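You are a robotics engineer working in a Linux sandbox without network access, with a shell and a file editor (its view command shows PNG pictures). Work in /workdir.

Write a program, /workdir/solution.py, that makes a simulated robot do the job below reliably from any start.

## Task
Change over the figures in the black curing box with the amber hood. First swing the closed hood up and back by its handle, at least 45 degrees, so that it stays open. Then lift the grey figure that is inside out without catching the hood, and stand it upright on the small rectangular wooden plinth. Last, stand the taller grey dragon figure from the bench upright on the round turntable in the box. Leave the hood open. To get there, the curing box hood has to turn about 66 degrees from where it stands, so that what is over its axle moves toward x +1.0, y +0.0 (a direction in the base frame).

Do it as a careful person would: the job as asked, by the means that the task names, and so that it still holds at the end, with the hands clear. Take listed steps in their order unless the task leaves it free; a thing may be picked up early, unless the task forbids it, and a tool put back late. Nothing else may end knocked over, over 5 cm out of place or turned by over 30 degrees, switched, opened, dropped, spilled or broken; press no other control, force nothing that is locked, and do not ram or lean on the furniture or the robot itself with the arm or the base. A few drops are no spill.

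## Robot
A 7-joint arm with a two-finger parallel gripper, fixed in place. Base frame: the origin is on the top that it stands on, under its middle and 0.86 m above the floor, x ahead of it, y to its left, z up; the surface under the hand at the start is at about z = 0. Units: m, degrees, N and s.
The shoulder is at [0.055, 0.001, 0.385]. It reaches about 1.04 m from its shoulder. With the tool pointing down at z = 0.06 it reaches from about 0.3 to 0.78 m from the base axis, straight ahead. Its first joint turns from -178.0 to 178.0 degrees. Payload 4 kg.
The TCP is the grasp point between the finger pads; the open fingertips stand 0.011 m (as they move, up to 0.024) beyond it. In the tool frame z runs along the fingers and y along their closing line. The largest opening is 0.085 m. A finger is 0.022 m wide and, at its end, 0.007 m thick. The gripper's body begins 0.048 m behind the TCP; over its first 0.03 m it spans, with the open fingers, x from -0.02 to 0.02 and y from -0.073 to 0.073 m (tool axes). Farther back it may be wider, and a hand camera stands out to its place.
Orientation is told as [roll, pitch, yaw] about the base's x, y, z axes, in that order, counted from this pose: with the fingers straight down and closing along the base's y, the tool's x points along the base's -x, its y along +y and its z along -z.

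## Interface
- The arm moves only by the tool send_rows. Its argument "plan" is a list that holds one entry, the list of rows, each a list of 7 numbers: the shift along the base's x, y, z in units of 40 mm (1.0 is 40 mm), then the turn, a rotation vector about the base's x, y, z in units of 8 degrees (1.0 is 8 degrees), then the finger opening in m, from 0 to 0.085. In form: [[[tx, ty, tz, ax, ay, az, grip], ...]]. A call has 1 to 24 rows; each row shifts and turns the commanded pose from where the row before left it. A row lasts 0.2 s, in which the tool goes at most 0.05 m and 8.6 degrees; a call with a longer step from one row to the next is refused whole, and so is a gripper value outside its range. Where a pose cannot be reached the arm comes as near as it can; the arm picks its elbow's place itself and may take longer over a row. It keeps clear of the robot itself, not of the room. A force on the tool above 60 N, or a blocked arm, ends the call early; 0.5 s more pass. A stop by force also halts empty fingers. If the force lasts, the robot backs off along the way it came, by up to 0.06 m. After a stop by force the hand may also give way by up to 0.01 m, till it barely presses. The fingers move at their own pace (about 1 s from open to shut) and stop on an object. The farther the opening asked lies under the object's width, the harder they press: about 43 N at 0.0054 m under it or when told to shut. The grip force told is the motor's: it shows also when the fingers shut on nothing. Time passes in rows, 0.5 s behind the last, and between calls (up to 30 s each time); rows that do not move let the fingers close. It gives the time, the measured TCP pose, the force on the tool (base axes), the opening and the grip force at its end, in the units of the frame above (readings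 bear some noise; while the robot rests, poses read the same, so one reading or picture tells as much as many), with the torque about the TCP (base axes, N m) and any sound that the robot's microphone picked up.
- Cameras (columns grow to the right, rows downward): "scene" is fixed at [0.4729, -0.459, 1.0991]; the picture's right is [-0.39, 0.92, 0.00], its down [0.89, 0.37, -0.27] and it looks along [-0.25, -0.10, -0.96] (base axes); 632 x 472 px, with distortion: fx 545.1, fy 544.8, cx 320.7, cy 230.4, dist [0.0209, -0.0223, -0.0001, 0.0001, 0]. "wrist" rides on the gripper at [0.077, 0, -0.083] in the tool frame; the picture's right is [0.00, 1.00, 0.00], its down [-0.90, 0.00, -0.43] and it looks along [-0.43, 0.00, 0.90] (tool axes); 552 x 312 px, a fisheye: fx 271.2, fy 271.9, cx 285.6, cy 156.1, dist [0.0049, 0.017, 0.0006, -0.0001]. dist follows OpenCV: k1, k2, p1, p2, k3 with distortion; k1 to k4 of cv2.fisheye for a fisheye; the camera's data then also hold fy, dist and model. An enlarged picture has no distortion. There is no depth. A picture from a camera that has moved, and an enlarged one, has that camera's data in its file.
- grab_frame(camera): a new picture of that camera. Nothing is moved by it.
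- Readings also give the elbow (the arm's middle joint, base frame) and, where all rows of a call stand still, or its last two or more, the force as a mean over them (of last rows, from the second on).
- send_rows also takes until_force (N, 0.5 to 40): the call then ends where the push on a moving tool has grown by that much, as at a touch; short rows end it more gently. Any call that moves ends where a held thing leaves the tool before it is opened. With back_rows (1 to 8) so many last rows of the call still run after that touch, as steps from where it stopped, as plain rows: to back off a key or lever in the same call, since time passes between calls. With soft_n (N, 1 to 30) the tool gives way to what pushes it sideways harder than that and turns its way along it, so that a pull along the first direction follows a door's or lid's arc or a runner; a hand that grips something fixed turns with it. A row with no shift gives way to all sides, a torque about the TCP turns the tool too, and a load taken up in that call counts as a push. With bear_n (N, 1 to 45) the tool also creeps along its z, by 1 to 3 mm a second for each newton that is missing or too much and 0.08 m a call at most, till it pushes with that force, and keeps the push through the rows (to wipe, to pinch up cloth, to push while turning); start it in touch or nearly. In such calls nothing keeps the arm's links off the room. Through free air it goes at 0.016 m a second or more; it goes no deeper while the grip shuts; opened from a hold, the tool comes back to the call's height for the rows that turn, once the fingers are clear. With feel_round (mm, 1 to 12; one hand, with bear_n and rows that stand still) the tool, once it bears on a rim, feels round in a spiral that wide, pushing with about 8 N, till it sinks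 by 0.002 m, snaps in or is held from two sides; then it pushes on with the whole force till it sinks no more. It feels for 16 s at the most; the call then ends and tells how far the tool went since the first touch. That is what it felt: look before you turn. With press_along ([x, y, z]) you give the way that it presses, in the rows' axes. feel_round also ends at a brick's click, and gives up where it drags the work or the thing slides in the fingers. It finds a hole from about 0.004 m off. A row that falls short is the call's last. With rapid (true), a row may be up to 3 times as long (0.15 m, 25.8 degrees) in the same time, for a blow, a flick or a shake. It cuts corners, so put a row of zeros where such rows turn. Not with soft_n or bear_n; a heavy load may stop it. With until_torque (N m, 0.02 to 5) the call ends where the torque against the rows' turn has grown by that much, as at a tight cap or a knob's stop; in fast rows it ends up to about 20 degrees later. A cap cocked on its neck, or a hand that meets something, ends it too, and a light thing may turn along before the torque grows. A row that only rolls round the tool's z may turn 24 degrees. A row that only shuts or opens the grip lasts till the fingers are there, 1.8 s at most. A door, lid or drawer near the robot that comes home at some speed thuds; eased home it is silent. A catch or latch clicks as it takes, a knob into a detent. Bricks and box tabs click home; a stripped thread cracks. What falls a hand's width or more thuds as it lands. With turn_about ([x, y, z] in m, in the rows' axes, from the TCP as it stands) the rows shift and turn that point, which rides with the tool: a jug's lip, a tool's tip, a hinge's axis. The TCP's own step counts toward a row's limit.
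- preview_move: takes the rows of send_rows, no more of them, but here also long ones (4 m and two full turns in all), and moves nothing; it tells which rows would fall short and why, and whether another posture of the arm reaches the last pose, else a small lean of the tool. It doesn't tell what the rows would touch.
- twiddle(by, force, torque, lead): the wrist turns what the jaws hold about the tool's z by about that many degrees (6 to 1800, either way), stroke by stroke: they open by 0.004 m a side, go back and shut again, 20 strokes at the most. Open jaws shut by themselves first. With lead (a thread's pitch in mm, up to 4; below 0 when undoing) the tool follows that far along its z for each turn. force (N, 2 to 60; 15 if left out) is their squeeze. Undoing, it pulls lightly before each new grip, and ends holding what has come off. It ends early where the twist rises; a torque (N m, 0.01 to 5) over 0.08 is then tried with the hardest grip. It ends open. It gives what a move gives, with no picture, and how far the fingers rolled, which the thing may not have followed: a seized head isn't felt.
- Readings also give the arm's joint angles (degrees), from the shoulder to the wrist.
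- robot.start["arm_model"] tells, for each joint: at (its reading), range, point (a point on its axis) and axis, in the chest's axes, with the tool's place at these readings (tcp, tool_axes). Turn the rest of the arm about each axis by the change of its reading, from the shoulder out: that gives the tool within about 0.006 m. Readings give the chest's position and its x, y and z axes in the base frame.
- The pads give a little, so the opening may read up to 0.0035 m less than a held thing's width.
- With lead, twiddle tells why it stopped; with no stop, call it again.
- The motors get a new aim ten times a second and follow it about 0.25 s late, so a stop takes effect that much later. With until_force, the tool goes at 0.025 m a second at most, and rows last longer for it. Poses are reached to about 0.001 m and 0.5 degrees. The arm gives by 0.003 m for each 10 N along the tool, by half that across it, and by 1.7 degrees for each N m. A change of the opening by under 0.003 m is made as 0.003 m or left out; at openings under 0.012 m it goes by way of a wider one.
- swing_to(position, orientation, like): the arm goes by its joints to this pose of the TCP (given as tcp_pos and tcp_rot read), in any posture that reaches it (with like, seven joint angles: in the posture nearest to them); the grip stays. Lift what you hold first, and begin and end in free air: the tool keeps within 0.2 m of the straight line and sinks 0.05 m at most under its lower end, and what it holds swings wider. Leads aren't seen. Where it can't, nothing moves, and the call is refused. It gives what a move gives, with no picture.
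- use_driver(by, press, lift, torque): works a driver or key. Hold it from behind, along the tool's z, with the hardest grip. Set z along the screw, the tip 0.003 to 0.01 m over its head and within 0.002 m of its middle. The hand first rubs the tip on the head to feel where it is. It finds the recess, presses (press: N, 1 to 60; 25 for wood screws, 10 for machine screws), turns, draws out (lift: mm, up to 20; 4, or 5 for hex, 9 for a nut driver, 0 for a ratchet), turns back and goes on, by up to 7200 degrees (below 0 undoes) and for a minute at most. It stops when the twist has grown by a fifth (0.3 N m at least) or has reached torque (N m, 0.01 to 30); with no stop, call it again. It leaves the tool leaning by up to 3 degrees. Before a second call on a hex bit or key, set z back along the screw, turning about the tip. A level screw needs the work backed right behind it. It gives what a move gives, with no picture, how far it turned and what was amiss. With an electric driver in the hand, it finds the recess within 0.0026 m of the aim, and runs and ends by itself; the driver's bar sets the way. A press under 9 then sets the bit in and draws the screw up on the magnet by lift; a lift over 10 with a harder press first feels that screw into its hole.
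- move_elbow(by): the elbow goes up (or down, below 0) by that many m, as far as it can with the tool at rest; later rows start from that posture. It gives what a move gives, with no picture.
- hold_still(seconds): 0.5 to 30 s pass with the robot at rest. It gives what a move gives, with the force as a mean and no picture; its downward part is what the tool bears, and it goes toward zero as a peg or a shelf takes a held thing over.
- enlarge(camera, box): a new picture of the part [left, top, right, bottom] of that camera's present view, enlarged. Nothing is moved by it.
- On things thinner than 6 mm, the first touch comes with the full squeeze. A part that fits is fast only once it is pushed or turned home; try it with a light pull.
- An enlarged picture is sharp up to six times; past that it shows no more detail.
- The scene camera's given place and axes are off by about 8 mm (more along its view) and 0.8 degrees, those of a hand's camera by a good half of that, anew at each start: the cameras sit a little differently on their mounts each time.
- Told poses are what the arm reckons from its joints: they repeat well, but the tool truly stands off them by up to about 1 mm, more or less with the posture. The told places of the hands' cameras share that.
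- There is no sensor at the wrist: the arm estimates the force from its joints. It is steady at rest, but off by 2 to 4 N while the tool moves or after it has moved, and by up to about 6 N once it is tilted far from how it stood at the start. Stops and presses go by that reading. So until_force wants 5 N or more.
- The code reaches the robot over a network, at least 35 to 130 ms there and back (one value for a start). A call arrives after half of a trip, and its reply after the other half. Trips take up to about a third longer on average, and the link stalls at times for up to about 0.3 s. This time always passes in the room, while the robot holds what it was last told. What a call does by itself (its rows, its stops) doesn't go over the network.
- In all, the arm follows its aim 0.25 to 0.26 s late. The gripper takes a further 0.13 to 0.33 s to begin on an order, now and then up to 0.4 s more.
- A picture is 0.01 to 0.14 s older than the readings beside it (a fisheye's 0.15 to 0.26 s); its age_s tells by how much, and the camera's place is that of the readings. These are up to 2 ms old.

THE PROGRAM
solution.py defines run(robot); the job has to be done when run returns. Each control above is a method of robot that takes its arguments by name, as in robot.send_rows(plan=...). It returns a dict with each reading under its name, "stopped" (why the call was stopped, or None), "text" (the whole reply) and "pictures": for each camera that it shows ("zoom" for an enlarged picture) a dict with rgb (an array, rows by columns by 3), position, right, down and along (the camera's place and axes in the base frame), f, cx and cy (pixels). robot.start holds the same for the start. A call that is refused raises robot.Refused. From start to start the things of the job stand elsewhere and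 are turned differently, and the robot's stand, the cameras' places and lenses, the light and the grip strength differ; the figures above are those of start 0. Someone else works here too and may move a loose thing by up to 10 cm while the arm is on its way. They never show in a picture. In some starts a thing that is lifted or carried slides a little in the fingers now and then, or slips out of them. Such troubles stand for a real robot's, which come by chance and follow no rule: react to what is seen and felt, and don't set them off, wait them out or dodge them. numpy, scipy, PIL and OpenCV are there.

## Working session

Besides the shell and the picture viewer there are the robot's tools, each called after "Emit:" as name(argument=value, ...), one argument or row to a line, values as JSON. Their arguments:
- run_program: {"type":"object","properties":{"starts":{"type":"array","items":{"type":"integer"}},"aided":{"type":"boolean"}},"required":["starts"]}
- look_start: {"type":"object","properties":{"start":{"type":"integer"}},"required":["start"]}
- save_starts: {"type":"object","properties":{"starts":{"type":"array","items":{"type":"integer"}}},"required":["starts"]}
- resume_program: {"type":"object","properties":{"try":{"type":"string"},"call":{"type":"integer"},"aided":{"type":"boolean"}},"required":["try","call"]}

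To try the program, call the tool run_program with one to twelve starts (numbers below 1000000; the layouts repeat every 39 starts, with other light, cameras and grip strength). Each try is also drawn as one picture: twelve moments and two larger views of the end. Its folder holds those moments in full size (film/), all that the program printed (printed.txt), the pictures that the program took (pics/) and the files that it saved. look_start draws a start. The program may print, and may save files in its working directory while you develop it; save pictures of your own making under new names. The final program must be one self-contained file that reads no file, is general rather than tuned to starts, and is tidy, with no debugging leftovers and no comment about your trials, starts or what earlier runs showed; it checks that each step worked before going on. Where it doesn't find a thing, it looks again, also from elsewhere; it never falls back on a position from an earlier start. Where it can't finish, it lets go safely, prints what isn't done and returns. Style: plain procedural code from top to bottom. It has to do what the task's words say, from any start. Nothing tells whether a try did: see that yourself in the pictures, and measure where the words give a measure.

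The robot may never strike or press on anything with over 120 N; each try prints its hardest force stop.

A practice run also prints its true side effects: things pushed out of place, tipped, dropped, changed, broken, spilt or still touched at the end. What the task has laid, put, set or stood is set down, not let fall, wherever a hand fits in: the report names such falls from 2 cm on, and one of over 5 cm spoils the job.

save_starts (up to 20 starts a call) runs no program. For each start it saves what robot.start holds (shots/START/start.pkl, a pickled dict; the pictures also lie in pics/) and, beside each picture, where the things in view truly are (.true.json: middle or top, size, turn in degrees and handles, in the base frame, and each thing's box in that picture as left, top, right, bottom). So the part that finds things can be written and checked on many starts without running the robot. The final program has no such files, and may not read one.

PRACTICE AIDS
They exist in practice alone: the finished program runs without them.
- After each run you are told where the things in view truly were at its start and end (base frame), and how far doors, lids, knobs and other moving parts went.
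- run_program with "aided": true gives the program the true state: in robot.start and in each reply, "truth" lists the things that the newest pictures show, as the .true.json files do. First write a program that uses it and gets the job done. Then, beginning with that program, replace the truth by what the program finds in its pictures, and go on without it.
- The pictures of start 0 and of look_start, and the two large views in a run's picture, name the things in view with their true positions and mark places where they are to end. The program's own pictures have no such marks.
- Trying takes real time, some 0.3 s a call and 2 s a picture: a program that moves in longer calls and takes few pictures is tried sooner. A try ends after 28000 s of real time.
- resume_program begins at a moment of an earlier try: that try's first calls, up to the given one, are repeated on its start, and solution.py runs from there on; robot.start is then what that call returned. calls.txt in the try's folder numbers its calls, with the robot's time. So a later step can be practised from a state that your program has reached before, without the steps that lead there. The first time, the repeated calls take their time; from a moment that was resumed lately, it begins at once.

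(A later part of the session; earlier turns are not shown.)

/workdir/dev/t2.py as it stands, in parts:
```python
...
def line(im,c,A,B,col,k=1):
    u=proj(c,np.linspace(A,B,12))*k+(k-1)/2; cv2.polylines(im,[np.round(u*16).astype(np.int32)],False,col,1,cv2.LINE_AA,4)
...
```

View /workdir/dev/v.png

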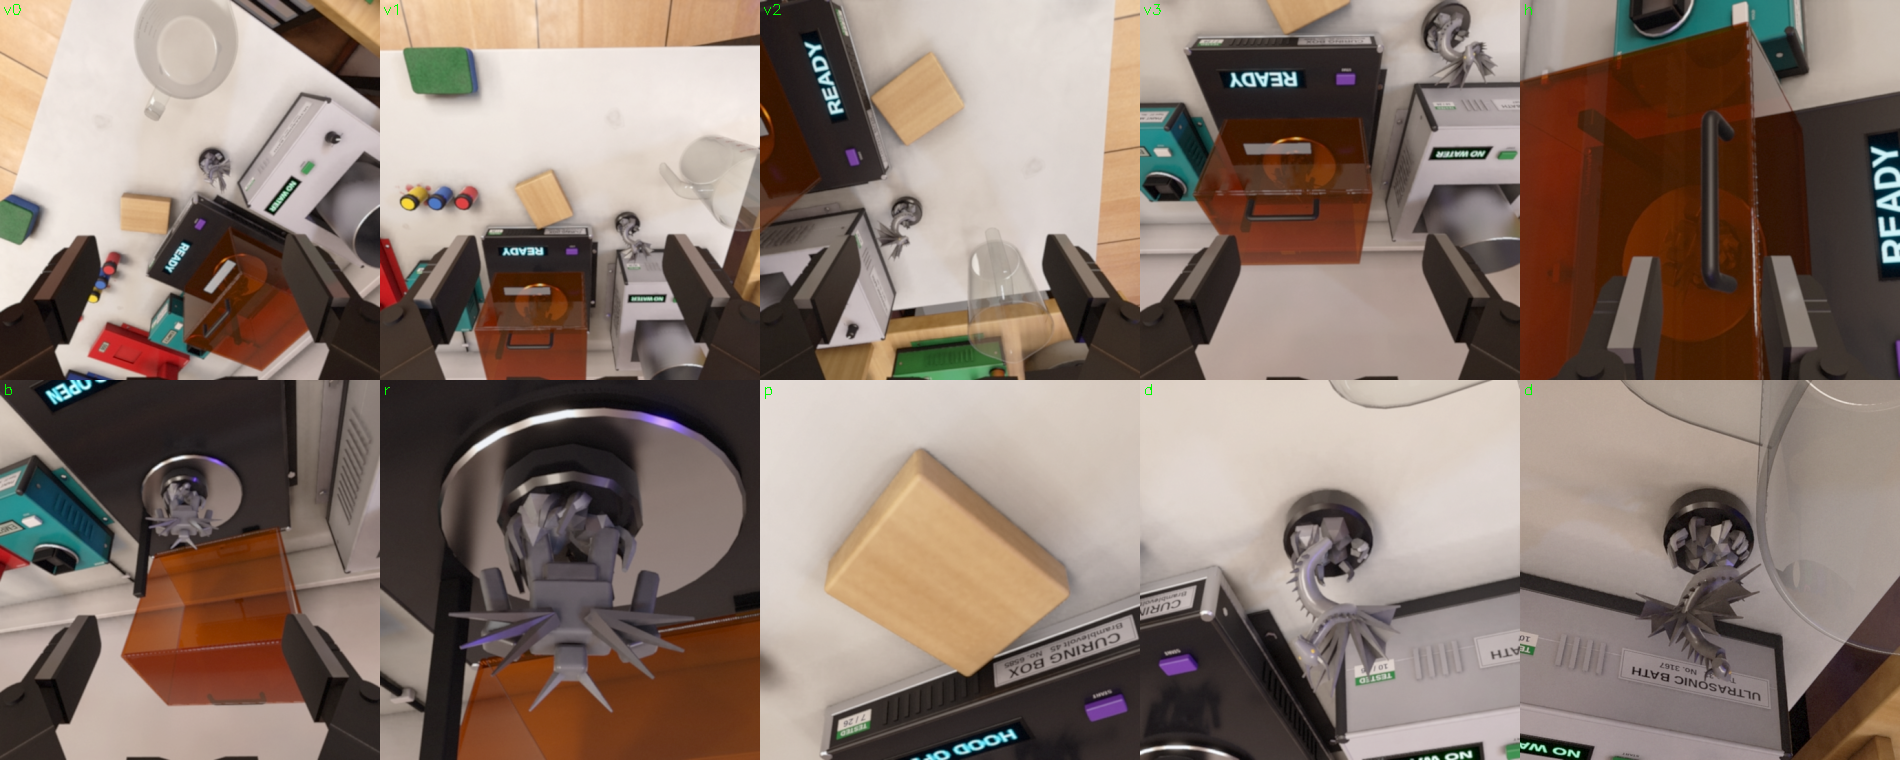

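```bash
cd /workdir/dev; cat > ds.py <<'E'
import pickle,numpy as np,cv2,glob
from scipy.spatial.transform import Rotation as Rot
from scipy.optimize import least_squares
STARTS=[0,1,3,5,9,12,14,15,26,33,35,36]
def load(s,n,run='011'):
    r=pickle.load(open(f'/workdir/runs/{run}_start{s}/{n}.pkl','rb')); return r
def cam(r):
    c=r['pictures']['zoom']
    return dict(rgb=c['rgb'],at=np.array(c['position']),axes=np.column_stack([c['right'],c['down'],c['along']]),f=c['f'],c=np.array([c['cx'],c['cy']]),truth={t['name']:t for t in r.get('truth',[])})
def corrected(v,x):
    w=dict(v); w['at']=v['at']+v['axes']@x[:3]; w['axes']=v['axes']@Rot.from_rotvec(x[3:]).as_matrix(); return w
def project(v,P):
    X=(P-v['at'])@v['axes']; return X[...,:2]/X[...,2:]*v['f']+v['c']
def rays(v,u):
    u=np.asarray(u,float); d=np.concatenate([(u-v['c'])/v['f'],np.ones(u.shape[:-1]+(1,))],-1)@v['axes'].T
    return d/np.linalg.norm(d,axis=-1,keepdims=True)
def tri(vs,us):
    A=np.zeros((3,3));b=np.zeros(3)
    for v,u in zip(vs,us):
        d=rays(v,u); M=np.eye(3)-np.outer(d,d); A+=M; b+=M@v['at']
    return np.linalg.solve(A,b)
def calibrate(views,verbose=False):
    sift=cv2.SIFT_create(contrastThreshold=0.015,enable_precise_upscale=True)
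    feats=[sift.detectAndCompute(cv2.cvtColor(v['rgb'],cv2.COLOR_RGB2GRAY),None) for v in views]
    pairs=[]
    for i in range(len(views)):
        for j in range(i):
            m=[a for a,b in cv2.BFMatcher().knnMatch(feats[i][1],feats[j][1],k=2) if a.distance<0.75*b.distance]
            pairs.append((i,j,np.array([feats[i][0][a.queryIdx].pt for a in m]),np.array([feats[j][0][a.trainIdx].pt for a in m])))
    def miss(x):
        out=[]
        for i,j,u,w in pairs:
            a,b=corrected(views[i],x),corrected(views[j],x)
            n=np.cross(b['at']-a['at'],rays(a,u)); m=np.cross(b['at']-a['at'],rays(b,w))
            out.append((n*rays(b,w)).sum(1)/np.sqrt((n*n).sum(1)+(m*m).sum(1))*a['f'])
        return np.concatenate(out)
    x=np.zeros(6); prior=np.array([.005]*3+[.008]*3)
    for gate,soft in ((12,3),(3,1),(1.5,0.5)):
        keep=np.abs(miss(x))<gate
        s=least_squares(lambda x:np.r_[miss(x)[keep],x/prior],x,loss='soft_l1',f_scale=soft,x_scale=prior); x=s.x
    if verbose: print([len(p[2]) for p in pairs],keep.sum(),'rms',np.sqrt(np.mean(miss(x)[keep]**2)).round(2),(x[:3]*1000).round(1),np.degrees(x[3:]).round(2),end=' ')
    return x
E
cat > t3.py <<'E'
from ds import *
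np.set_printoptions(suppress=True,linewidth=200)
X={}
def button(v):
    P=np.array(v['truth']['curing box hood']['pivot'])*[0,1,0]+[0.32,0.07,0.046]; u=project(v,P)
    im=cv2.GaussianBlur(v['rgb'].astype(np.float32),(0,0),0.7); s=np.minimum(im[...,2]-im[...,1],2*(im[...,0]-im[...,1]))
    yy,xx=np.mgrid[:552,:552]; near=np.hypot(xx-u[0],yy-u[1])<30; s=s*near; m=s>0.55*s.max()
    return np.array([xx[m].mean(),yy[m].mean()]),P
for s in STARTS:
    V=[cam(load(s,f'v{i}')) for i in range(4)]
    print(s,end=' '); x=calibrate(V,True); X[s]=x
    us=[button(v)[0] for v in V]; P=button(V[0])[1]
    print('raw',((tri(V,us)-P)*1000).round(1),'cal',((tri([corrected(v,x) for v in V],us)-P)*1000).round(1))
pickle.dump(X,open('cal.pkl','wb'))
E
time python3 t3.py
```

```text
0 [75, 32, 69, 84, 99, 97] 229 rms 0.4 [ 1.6  0.2 -2.2] [-0.09 -0.12 -0.24] raw [ 0.3 -0.1 -3.8] cal [ 0.2  0.5 -1.7]
1 [42, 29, 39, 36, 68, 59] 166 rms 0.39 [ 3.  -2.5 -1.6] [ 0.16  0.31 -0.41] raw [-5.  -4.1 10.5] cal [-1.9 -0.5 -0.2]
3 [48, 53, 45, 68, 70, 68] 181 rms 0.37 [ 1.9  2.6 -6. ] [ 0.01 -0.37  0.12] raw [ 2.6  1.5 -6.8] cal [ 1.3  0.7 -0.1]
5 [73, 66, 55, 73, 94, 99] 208 rms 0.42 [ 1.3 -1.8 -8. ] [ 0.64 -0.57 -0.21] raw [-4.3  3.7 12.2] cal [-2.   0.7 -1.5]
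9 [59, 30, 61, 55, 113, 66] 198 rms 0.41 [ 1.1  0.1 -0.4] [-0.15  0.09 -0.49] raw [ 1.4 -1.  -3.2] cal [ 1.7  0.7 -1.3]
12 [66, 32, 55, 53, 83, 92] 227 rms 0.4 [ 0.1  0.8 -1. ] [0.08 0.03 0.22] raw [ 1.2 -0.6 -2. ] cal [ 1.2 -0.5 -1.8]
14 [64, 37, 47, 47, 77, 55] 209 rms 0.36 [ 4.7 -2.2 -0.6] [ 0.19 -0.13 -0.31] raw [-2.  -2.8  6.1] cal [ 0.1 -0.4 -3.2]
15 [64, 29, 67, 56, 105, 95] 211 rms 0.46 [ 0.2  0.4 -3.1] [-0.38 -0.14  0.32] raw [ 0.1  1.6 -9.2] cal [-1.7  0.8 -0.6]
26 [54, 40, 56, 61, 115, 80] 200 rms 0.36 [ 1.7 -1.1  0.2] [-0.14 -0.48  0.1 ] raw [ 1.6  1.9 -4.6] cal [ 0.5  0.3 -3. ]
33 [53, 34, 33, 55, 65, 69] 183 rms 0.42 [ 5.6 -2.3 -6.5] [ 0.08 -0.68 -0.36] raw [-2.5  0.5  5.7] cal [-1.6  0.3  0.2]
35 [69, 44, 66, 96, 152, 124] 206 rms 0.38 [  4.3   4.4 -12.7] [ 0.12 -0.13  0.27] raw [-0.5 -0.9 -6.5] cal [-0.7  1.   0.2]
36 [71, 47, 77, 94, 134, 94] 228 rms 0.38 [ 0.6 -1.1 -5.1] [ 0.26 -0.2  -0.13] raw [0.1 2.6 6.2] cal [ 1.4  1.5 -0.2]
real	0m4.253s
user	0m5.262s
sys	0m0.328s
```

```bash
cd /workdir/dev; cat > t4.py <<'E'
from ds import *
X=pickle.load(open('cal.pkl','rb'))
rows=[]
for s in STARTS:
    r=load(s,'v3'); v=cam(r); row=[]
    for w in (v,corrected(v,X[s])):
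        yy,zz=np.meshgrid(np.arange(-.062,.062,.0002),np.arange(.02,-.035,-.0002))
        P=r['p']+np.stack([0*yy+.011,yy,zz],-1)@r['R'].T
        u=project(w,P).astype(np.float32); im=cv2.remap(v['rgb'],u[...,0],u[...,1],cv2.INTER_LINEAR)[:,:,::-1]
        im=np.ascontiguousarray((255*(im/255.)**0.6).astype(np.uint8))
        for y in(-.0425,.0425): cv2.line(im,(int((y+.062)/.0002),0),(int((y+.062)/.0002),300),(0,255,0),1)
        for z in(.011,-.0265): cv2.line(im,(0,int((.02-z)/.0002)),(700,int((.02-z)/.0002)),(0,255,0),1)
        row.append(cv2.resize(np.hstack([im[:,30:130],im[:,-130:-30]]),None,fx=0.75,fy=0.75,interpolation=cv2.INTER_AREA))
    rows.append(np.vstack(row))
cv2.imwrite('v.png',np.hstack(rows))
E
python3 t4.py
```

```text
(no output)
```

View /workdir/dev/v.png

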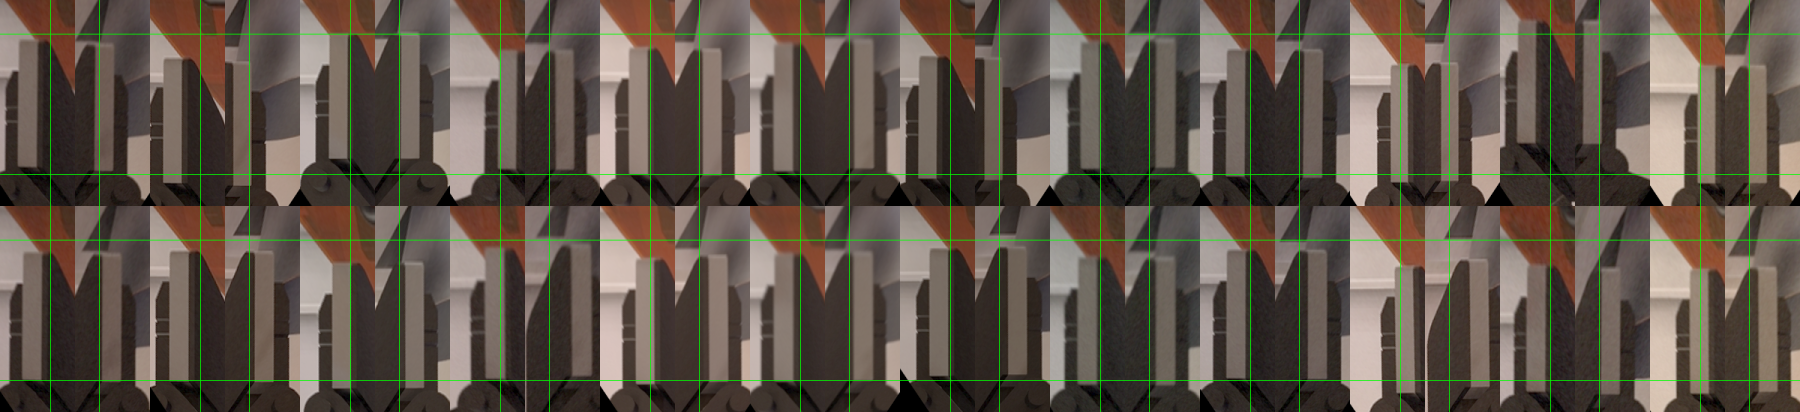

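```bash
cd /workdir; ls; ls dev runs; cat dev/lib.py
```

```text
dev
pics
runs
shots
solution.py
start0
dev:
cal.pkl
ds.py
e1.py
e2.py
e3.py
e4.py
e5.py
e6.py
e7.py
e8.py
kin.py
lib.py
m0.png
m12.png
m18.png
m24.png
m30.png
m36.png
m6.png
mont.py
show.py
summ.py
t1.py
t2.py
t3.py
t4.py
v.png

runs:
002_start1
004_start0
005_start2
006_start2
007_start2
008_start2
009_start2
010_start33
011_start0
011_start1
011_start12
011_start14
011_start15
011_start26
011_start3
011_start33
011_start35
011_start36
011_start5
011_start9
import numpy as np, cv2, pickle
from scipy.spatial.transform import Rotation as Rot
R0=np.diag([-1.,1,-1])
def rot_of(rpy): return Rot.from_euler('xyz',rpy,degrees=True).as_matrix()@R0
def rpy_of(R): return Rot.from_matrix(R@R0).as_euler('xyz',degrees=True)
def tool(az,tilt,spin=0):
    """fingers lean by tilt toward azimuth az; spin 0: camera on the near/low side"""
    return Rot.from_euler('z',az,degrees=True).as_matrix()@Rot.from_euler('y',-tilt,degrees=True).as_matrix()@Rot.from_euler('z',spin,degrees=True).as_matrix()@R0
class S: pass
st=S()
def init(robot):
    st.r=robot; st.last=robot.start; st.p=np.array(robot.start['tcp_pos']); st.R=rot_of(robot.start['tcp_rot']); st.g=0.085; st.n=0
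def rows_to(p0,R0_,p,R,g,step=0.04,ang=8):
    rv=Rot.from_matrix(R@R0_.T).as_rotvec(degrees=True); d=np.array(p)-p0
    n=max(1,int(np.ceil(max(np.linalg.norm(d)/step,np.linalg.norm(rv)/ang))))
    return [list(d/n/0.04)+list(rv/n/8)+[g] for _ in range(n)]
def send(rows,**k):
    for i in range(0,len(rows),24):
        r=st.r.send_rows(plan=[[[float(v) for v in x] for x in rows[i:i+24]]],**k); st.last=r
        if r['stopped']:
            if 'as was asked' not in r['stopped']: print('STOP',r['stopped'][:70])
            break
    st.p=np.array(r['tcp_pos']); st.R=rot_of(r['tcp_rot'])
    return r
def go(p,R=None,g=None,step=0.04,ang=8,**k):
    if R is None: R=st.R
    if g is not None: st.g=g
    r=send(rows_to(st.p,st.R,p,R,st.g,step,ang),**k)
    print('go',np.round(p,3),np.round(rpy_of(R),1),'->',r['tcp_pos'],r['tcp_rot'],'F',r['force'],'w',r['width'],r['joint angles'],r['elbow'])
    return r
def keep(name,r):
    pickle.dump(r,open(f'{name}.pkl','wb'))
def proj(c,P):
    P=np.atleast_2d(P)-c['position']
    X=np.stack([P@c['right'],P@c['down'],P@c['along']],-1)
    x,y=X[...,0]/X[...,2],X[...,1]/X[...,2]
    m=c.get('model'); d=c.get('dist')
    if m=='fisheye':
        r=np.hypot(X[...,0],X[...,1])+1e-12; t=np.arctan2(r,X[...,2]); td=t*(1+d[0]*t**2+d[1]*t**4+d[2]*t**6+d[3]*t**8)
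        x,y=X[...,0]/r*td,X[...,1]/r*td
    elif m=='radial':
        r2=x*x+y*y; k=1+d[0]*r2+d[1]*r2**2+d[4]*r2**3
        x,y=x*k+2*d[2]*x*y+d[3]*(r2+2*x*x),y*k+d[2]*(r2+2*y*y)+2*d[3]*x*y
    return np.stack([c['f']*x+c['cx'],c.get('fy',c['f'])*y+c['cy']],-1)
def zoom(cam,c,P,half,name):
    u=proj(c,P)[0]; H,W=c['rgb'].shape[:2]
    hw=half; hh=half*H/W
    l=np.clip(u[0]-hw,0,W-2*hw); t=np.clip(u[1]-hh,0,H-2*hh)
    r=st.r.enlarge(camera=cam,box=[int(l),int(t),int(l+2*hw),int(t+2*hh)])
    keep(name,r); return r
def hood_tool(al,be,flip=1):
    return Rot.from_euler('y',-al,degrees=True).as_matrix()@Rot.from_euler('x',-be,degrees=True).as_matrix()@Rot.from_euler('z',90*flip,degrees=True).as_matrix()@R0
def truth(r): return {t['name']:t for t in r['truth']}
def shot(name,P,half):
    r=st.r.grab_frame(camera='wrist'); keep('w'+name,r)
    c=r['pictures']['wrist']; u=proj(c,P)[0]
    l=np.clip(u[0]-half,0,552-2*half); t=np.clip(u[1]-half,0,312-2*half)
    z=st.r.enlarge(camera='wrist',box=[int(l),int(t),int(l+2*half),int(t+2*half)]); keep('z'+name,z)
    return r
def quiet(p,R=None,g=None,step=0.04,ang=8,**k):
    if R is None: R=st.R
    if g is not None: st.g=g
    return send(rows_to(st.p,st.R,p,R,st.g,step,ang),**k)
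def grip(g):
    st.g=g; return send([[0,0,0,0,0,0,g]])
def view(name,P=None,rad=0.07):
    send([[0,0,0,0,0,0,st.g]]*2)
    w=st.r.start['pictures']['wrist']; Rs=rot_of(st.r.start['tcp_rot'])
    if P is None: box=[int(w['cx'])-156,0,int(w['cx'])+156,312]
    else:
        M=st.R@Rs.T; c=dict(w); c['position']=st.p+M@(w['position']-st.r.start['tcp_pos'])
        for k in('right','down','along'): c[k]=M@w[k]
        u=proj(c,P)[0]; half=int(min(150,w['f']*rad/np.linalg.norm(P-c['position'])))
        l=int(np.clip(u[0]-half,0,552-2*half)); t=int(np.clip(u[1]-half,0,312-2*half)); box=[l,t,l+2*half,t+2*half]
    z=st.r.enlarge(camera='wrist',box=box); z['p']=st.p; z['R']=st.R; z['width']=st.last['width']; keep(name,z); return z
```

```bash
cd /workdir; cat dev/kin.py; cat dev/ds.py; cat dev/show.py; cat dev/e8.py
```

```text
import numpy as np, pickle
from scipy.spatial.transform import Rotation as Rot
from lib import *
class Arm:
    def __init__(s,start):
        m=start['arm_model']; s.at=np.array(m['at']); s.rng=np.array(m['range']); c=np.array(start['chest position'])
        s.pt=np.array(m['point'])+c; s.ax=np.array(m['axis']); s.ax/=np.linalg.norm(s.ax,axis=1)[:,None]
        s.tcp=np.array(m['tcp'])+c; s.R=np.array(m['tool_axes']).T
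    def fk(s,q):
        R=np.eye(3); t=np.zeros(3); P=[];A=[]
        for i in range(7):
            P.append(R@s.pt[i]+t); A.append(R@s.ax[i])
            Q=Rot.from_rotvec(s.ax[i]*np.radians(q[i]-s.at[i])).as_matrix()
            t=t+R@(s.pt[i]-Q@s.pt[i]); R=R@Q
        return R@s.tcp+t,R@s.R,np.array(P),np.array(A)
    def ik(s,p,R,q,it=100):
        q=np.array(q,float)
        for _ in range(it):
            p1,R1,P,A=s.fk(q)
            e=np.r_[p-p1,0.3*Rot.from_matrix(R@R1.T).as_rotvec()]
            J=np.vstack([np.cross(A,p1-P).T,0.3*A.T])
            dq=J.T@np.linalg.solve(J@J.T+1e-4*np.eye(6),e)
            N=np.eye(7)-np.linalg.pinv(J)@J
            g=np.zeros(7); g[2]=-0.3*np.radians(q[2])
            dq+=N@g
            dq*=min(1,0.3/np.abs(dq).max())
            q=np.clip(q+np.degrees(dq),s.rng[:,0],s.rng[:,1])
            if np.abs(dq).max()<1e-4: break
        return q,np.linalg.norm(e)
def ray(c,u):
    u=np.atleast_2d(np.array(u,float)); x=(u[:,0]-c['cx'])/c['f']; y=(u[:,1]-c['cy'])/c.get('fy',c['f'])
    return x[:,None]*c['right']+y[:,None]*c['down']+c['along']
def tri(obs):
    A=np.zeros((3,3));b=np.zeros(3)
    for c,u in obs:
        d=ray(c,u)[0]; d/=np.linalg.norm(d); M=np.eye(3)-np.outer(d,d); A+=M; b+=M@c['position']
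    return np.linalg.solve(A,b)
def onz(c,u,z):
    d=ray(c,u); return c['position']+d*((z-c['position'][2])/d[:,2])[:,None]
def pic(path):
    r=pickle.load(open(path,'rb')); return list(r['pictures'].values())[0]
import pickle,numpy as np,cv2,glob
from scipy.spatial.transform import Rotation as Rot
from scipy.optimize import least_squares
STARTS=[0,1,3,5,9,12,14,15,26,33,35,36]
def load(s,n,run='011'):
    r=pickle.load(open(f'/workdir/runs/{run}_start{s}/{n}.pkl','rb')); return r
def cam(r):
    c=r['pictures']['zoom']
    return dict(rgb=c['rgb'],at=np.array(c['position']),axes=np.column_stack([c['right'],c['down'],c['along']]),f=c['f'],c=np.array([c['cx'],c['cy']]),truth={t['name']:t for t in r.get('truth',[])})
def corrected(v,x):
    w=dict(v); w['at']=v['at']+v['axes']@x[:3]; w['axes']=v['axes']@Rot.from_rotvec(x[3:]).as_matrix(); return w
def project(v,P):
    X=(P-v['at'])@v['axes']; return X[...,:2]/X[...,2:]*v['f']+v['c']
def rays(v,u):
    u=np.asarray(u,float); d=np.concatenate([(u-v['c'])/v['f'],np.ones(u.shape[:-1]+(1,))],-1)@v['axes'].T
    return d/np.linalg.norm(d,axis=-1,keepdims=True)
def tri(vs,us):
    A=np.zeros((3,3));b=np.zeros(3)
    for v,u in zip(vs,us):
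        d=rays(v,u); M=np.eye(3)-np.outer(d,d); A+=M; b+=M@v['at']
    return np.linalg.solve(A,b)
def calibrate(views,verbose=False):
    sift=cv2.SIFT_create(contrastThreshold=0.015,enable_precise_upscale=True)
    feats=[sift.detectAndCompute(cv2.cvtColor(v['rgb'],cv2.COLOR_RGB2GRAY),None) for v in views]
    pairs=[]
    for i in range(len(views)):
        for j in range(i):
            m=[a for a,b in cv2.BFMatcher().knnMatch(feats[i][1],feats[j][1],k=2) if a.distance<0.75*b.distance]
            pairs.append((i,j,np.array([feats[i][0][a.queryIdx].pt for a in m]),np.array([feats[j][0][a.trainIdx].pt for a in m])))
    def miss(x):
        out=[]
        for i,j,u,w in pairs:
            a,b=corrected(views[i],x),corrected(views[j],x)
            n=np.cross(b['at']-a['at'],rays(a,u)); m=np.cross(b['at']-a['at'],rays(b,w))
            out.append((n*rays(b,w)).sum(1)/np.sqrt((n*n).sum(1)+(m*m).sum(1))*a['f'])
        return np.concatenate(out)
    x=np.zeros(6); prior=np.array([.005]*3+[.008]*3)
    for gate,soft in ((12,3),(3,1),(1.5,0.5)):
        keep=np.abs(miss(x))<gate
        s=least_squares(lambda x:np.r_[miss(x)[keep],x/prior],x,loss='soft_l1',f_scale=soft,x_scale=prior); x=s.x
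    if verbose: print([len(p[2]) for p in pairs],keep.sum(),'rms',np.sqrt(np.mean(miss(x)[keep]**2)).round(2),(x[:3]*1000).round(1),np.degrees(x[3:]).round(2),end=' ')
    return x
import sys,pickle,cv2,numpy as np
def L(n,W,H):
    if n.endswith('.png') or n.endswith('.jpg'): im=cv2.imread(n)
    else:
        r=pickle.load(open(n+'.pkl','rb')); p=list(r['pictures'].values())[0]; im=p['rgb'][:,:,::-1]
    im=(255*(im/255.)**0.7).astype(np.uint8)
    k=min(W/im.shape[1],H/im.shape[0]); im=cv2.resize(im,None,fx=k,fy=k,interpolation=cv2.INTER_AREA)
    o=np.zeros((H,W,3),np.uint8); o[:im.shape[0],:im.shape[1]]=im[:H,:W]
    cv2.putText(o,n.split('/')[-1],(3,14),0,0.5,(0,255,0),1)
    return o
d=sys.argv[1]; cols=int(sys.argv[2]); W=int(sys.argv[3]); H=int(sys.argv[4])
ims=[L(d+'/'+n,W,H) for n in sys.argv[5:]]
while len(ims)%cols: ims.append(np.zeros_like(ims[0]))
cv2.imwrite('/workdir/dev/v.png',np.vstack([np.hstack(ims[i:i+cols]) for i in range(0,len(ims),cols)]))
def rep(n,r): print(n,r['tcp_pos'],r['force'],r['wrist_torque'],r['width'],r['joint angles'])
def run(robot):
    init(robot); keep('start',robot.start)
    T=truth(robot.start)
    h=T['curing box hood']; hp=np.array(h['handles'][0]); piv=np.array(h['pivot']); y0=hp[1]
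    d=np.array(T['raw dragon casting']['centre']); pl=np.array(T['statue plinth']['centre'])
    quiet([0.20,y0+0.24,0.40],tool(-60,0)); view('v0')
    quiet([0.06,y0+0.07,0.38],tool(0,0)); view('v1')
    quiet([0.18,y0+0.06,0.30],tool(80,0)); view('v2')
    quiet([0.27,y0+0.05,0.30],tool(0,25)); view('v3')
    R=hood_tool(22,41)
    quiet(hp-0.09*R[:,2],R,g=0.028); view('h',hp,0.07)
    quiet(hp-0.015*R[:,2],R,step=0.01,until_force=8)
    r=grip(0.0); rep('grip',r)
    off=st.p-hp; rows=[]; p0=st.p
    for t in np.linspace(0,73,25)[1:]:
        p=piv+Rot.from_euler('y',t,degrees=True).apply(hp-piv)+off
        rows+=rows_to(p0,st.R if not rows else R,p,R,0.0); p0=p
    r=send(rows); rep('arc',r); print('  aim',p.round(4))
    r=grip(0.018); rep('open',r)
    quiet(st.p-0.06*R[:,2],R,step=0.015)
    quiet([0.40,y0+0.1,0.32],hood_tool(22,41),g=0.085)
    R=tool(-20,35); f=np.array([0.465,y0,0.085])
    r=quiet(f-0.2*R[:,2],R); z=view('b'); f=np.array(truth(z)['raw robot casting']['centre'])
    print('ROBOT',truth(z)['raw robot casting'],truth(z)['curing box hood']['now'])
    r=quiet(f-0.115*R[:,2],R); rep('fig',r); view('r',f,0.06)
    quiet([0.3,y0+0.06,0.27],R)
    for n,P in (('p',pl),('d',d)):
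        rad=np.degrees(np.arctan2(P[1],P[0]-0.06)); rr=np.hypot(P[1],P[0]-0.06)
        R=tool(rad+(20 if rr>0.7 else 50 if rr>0.5 else 80),30); r=quiet([P[0],P[1],0.08]-0.17*R[:,2],R); rep(n,r); view(n,P,0.09)
```

```bash
cd /workdir; python3 dev/show.py runs/011_start0 3 520 520 v0 v1 v2 v3 b r p d h
```

```text
(no output)
```

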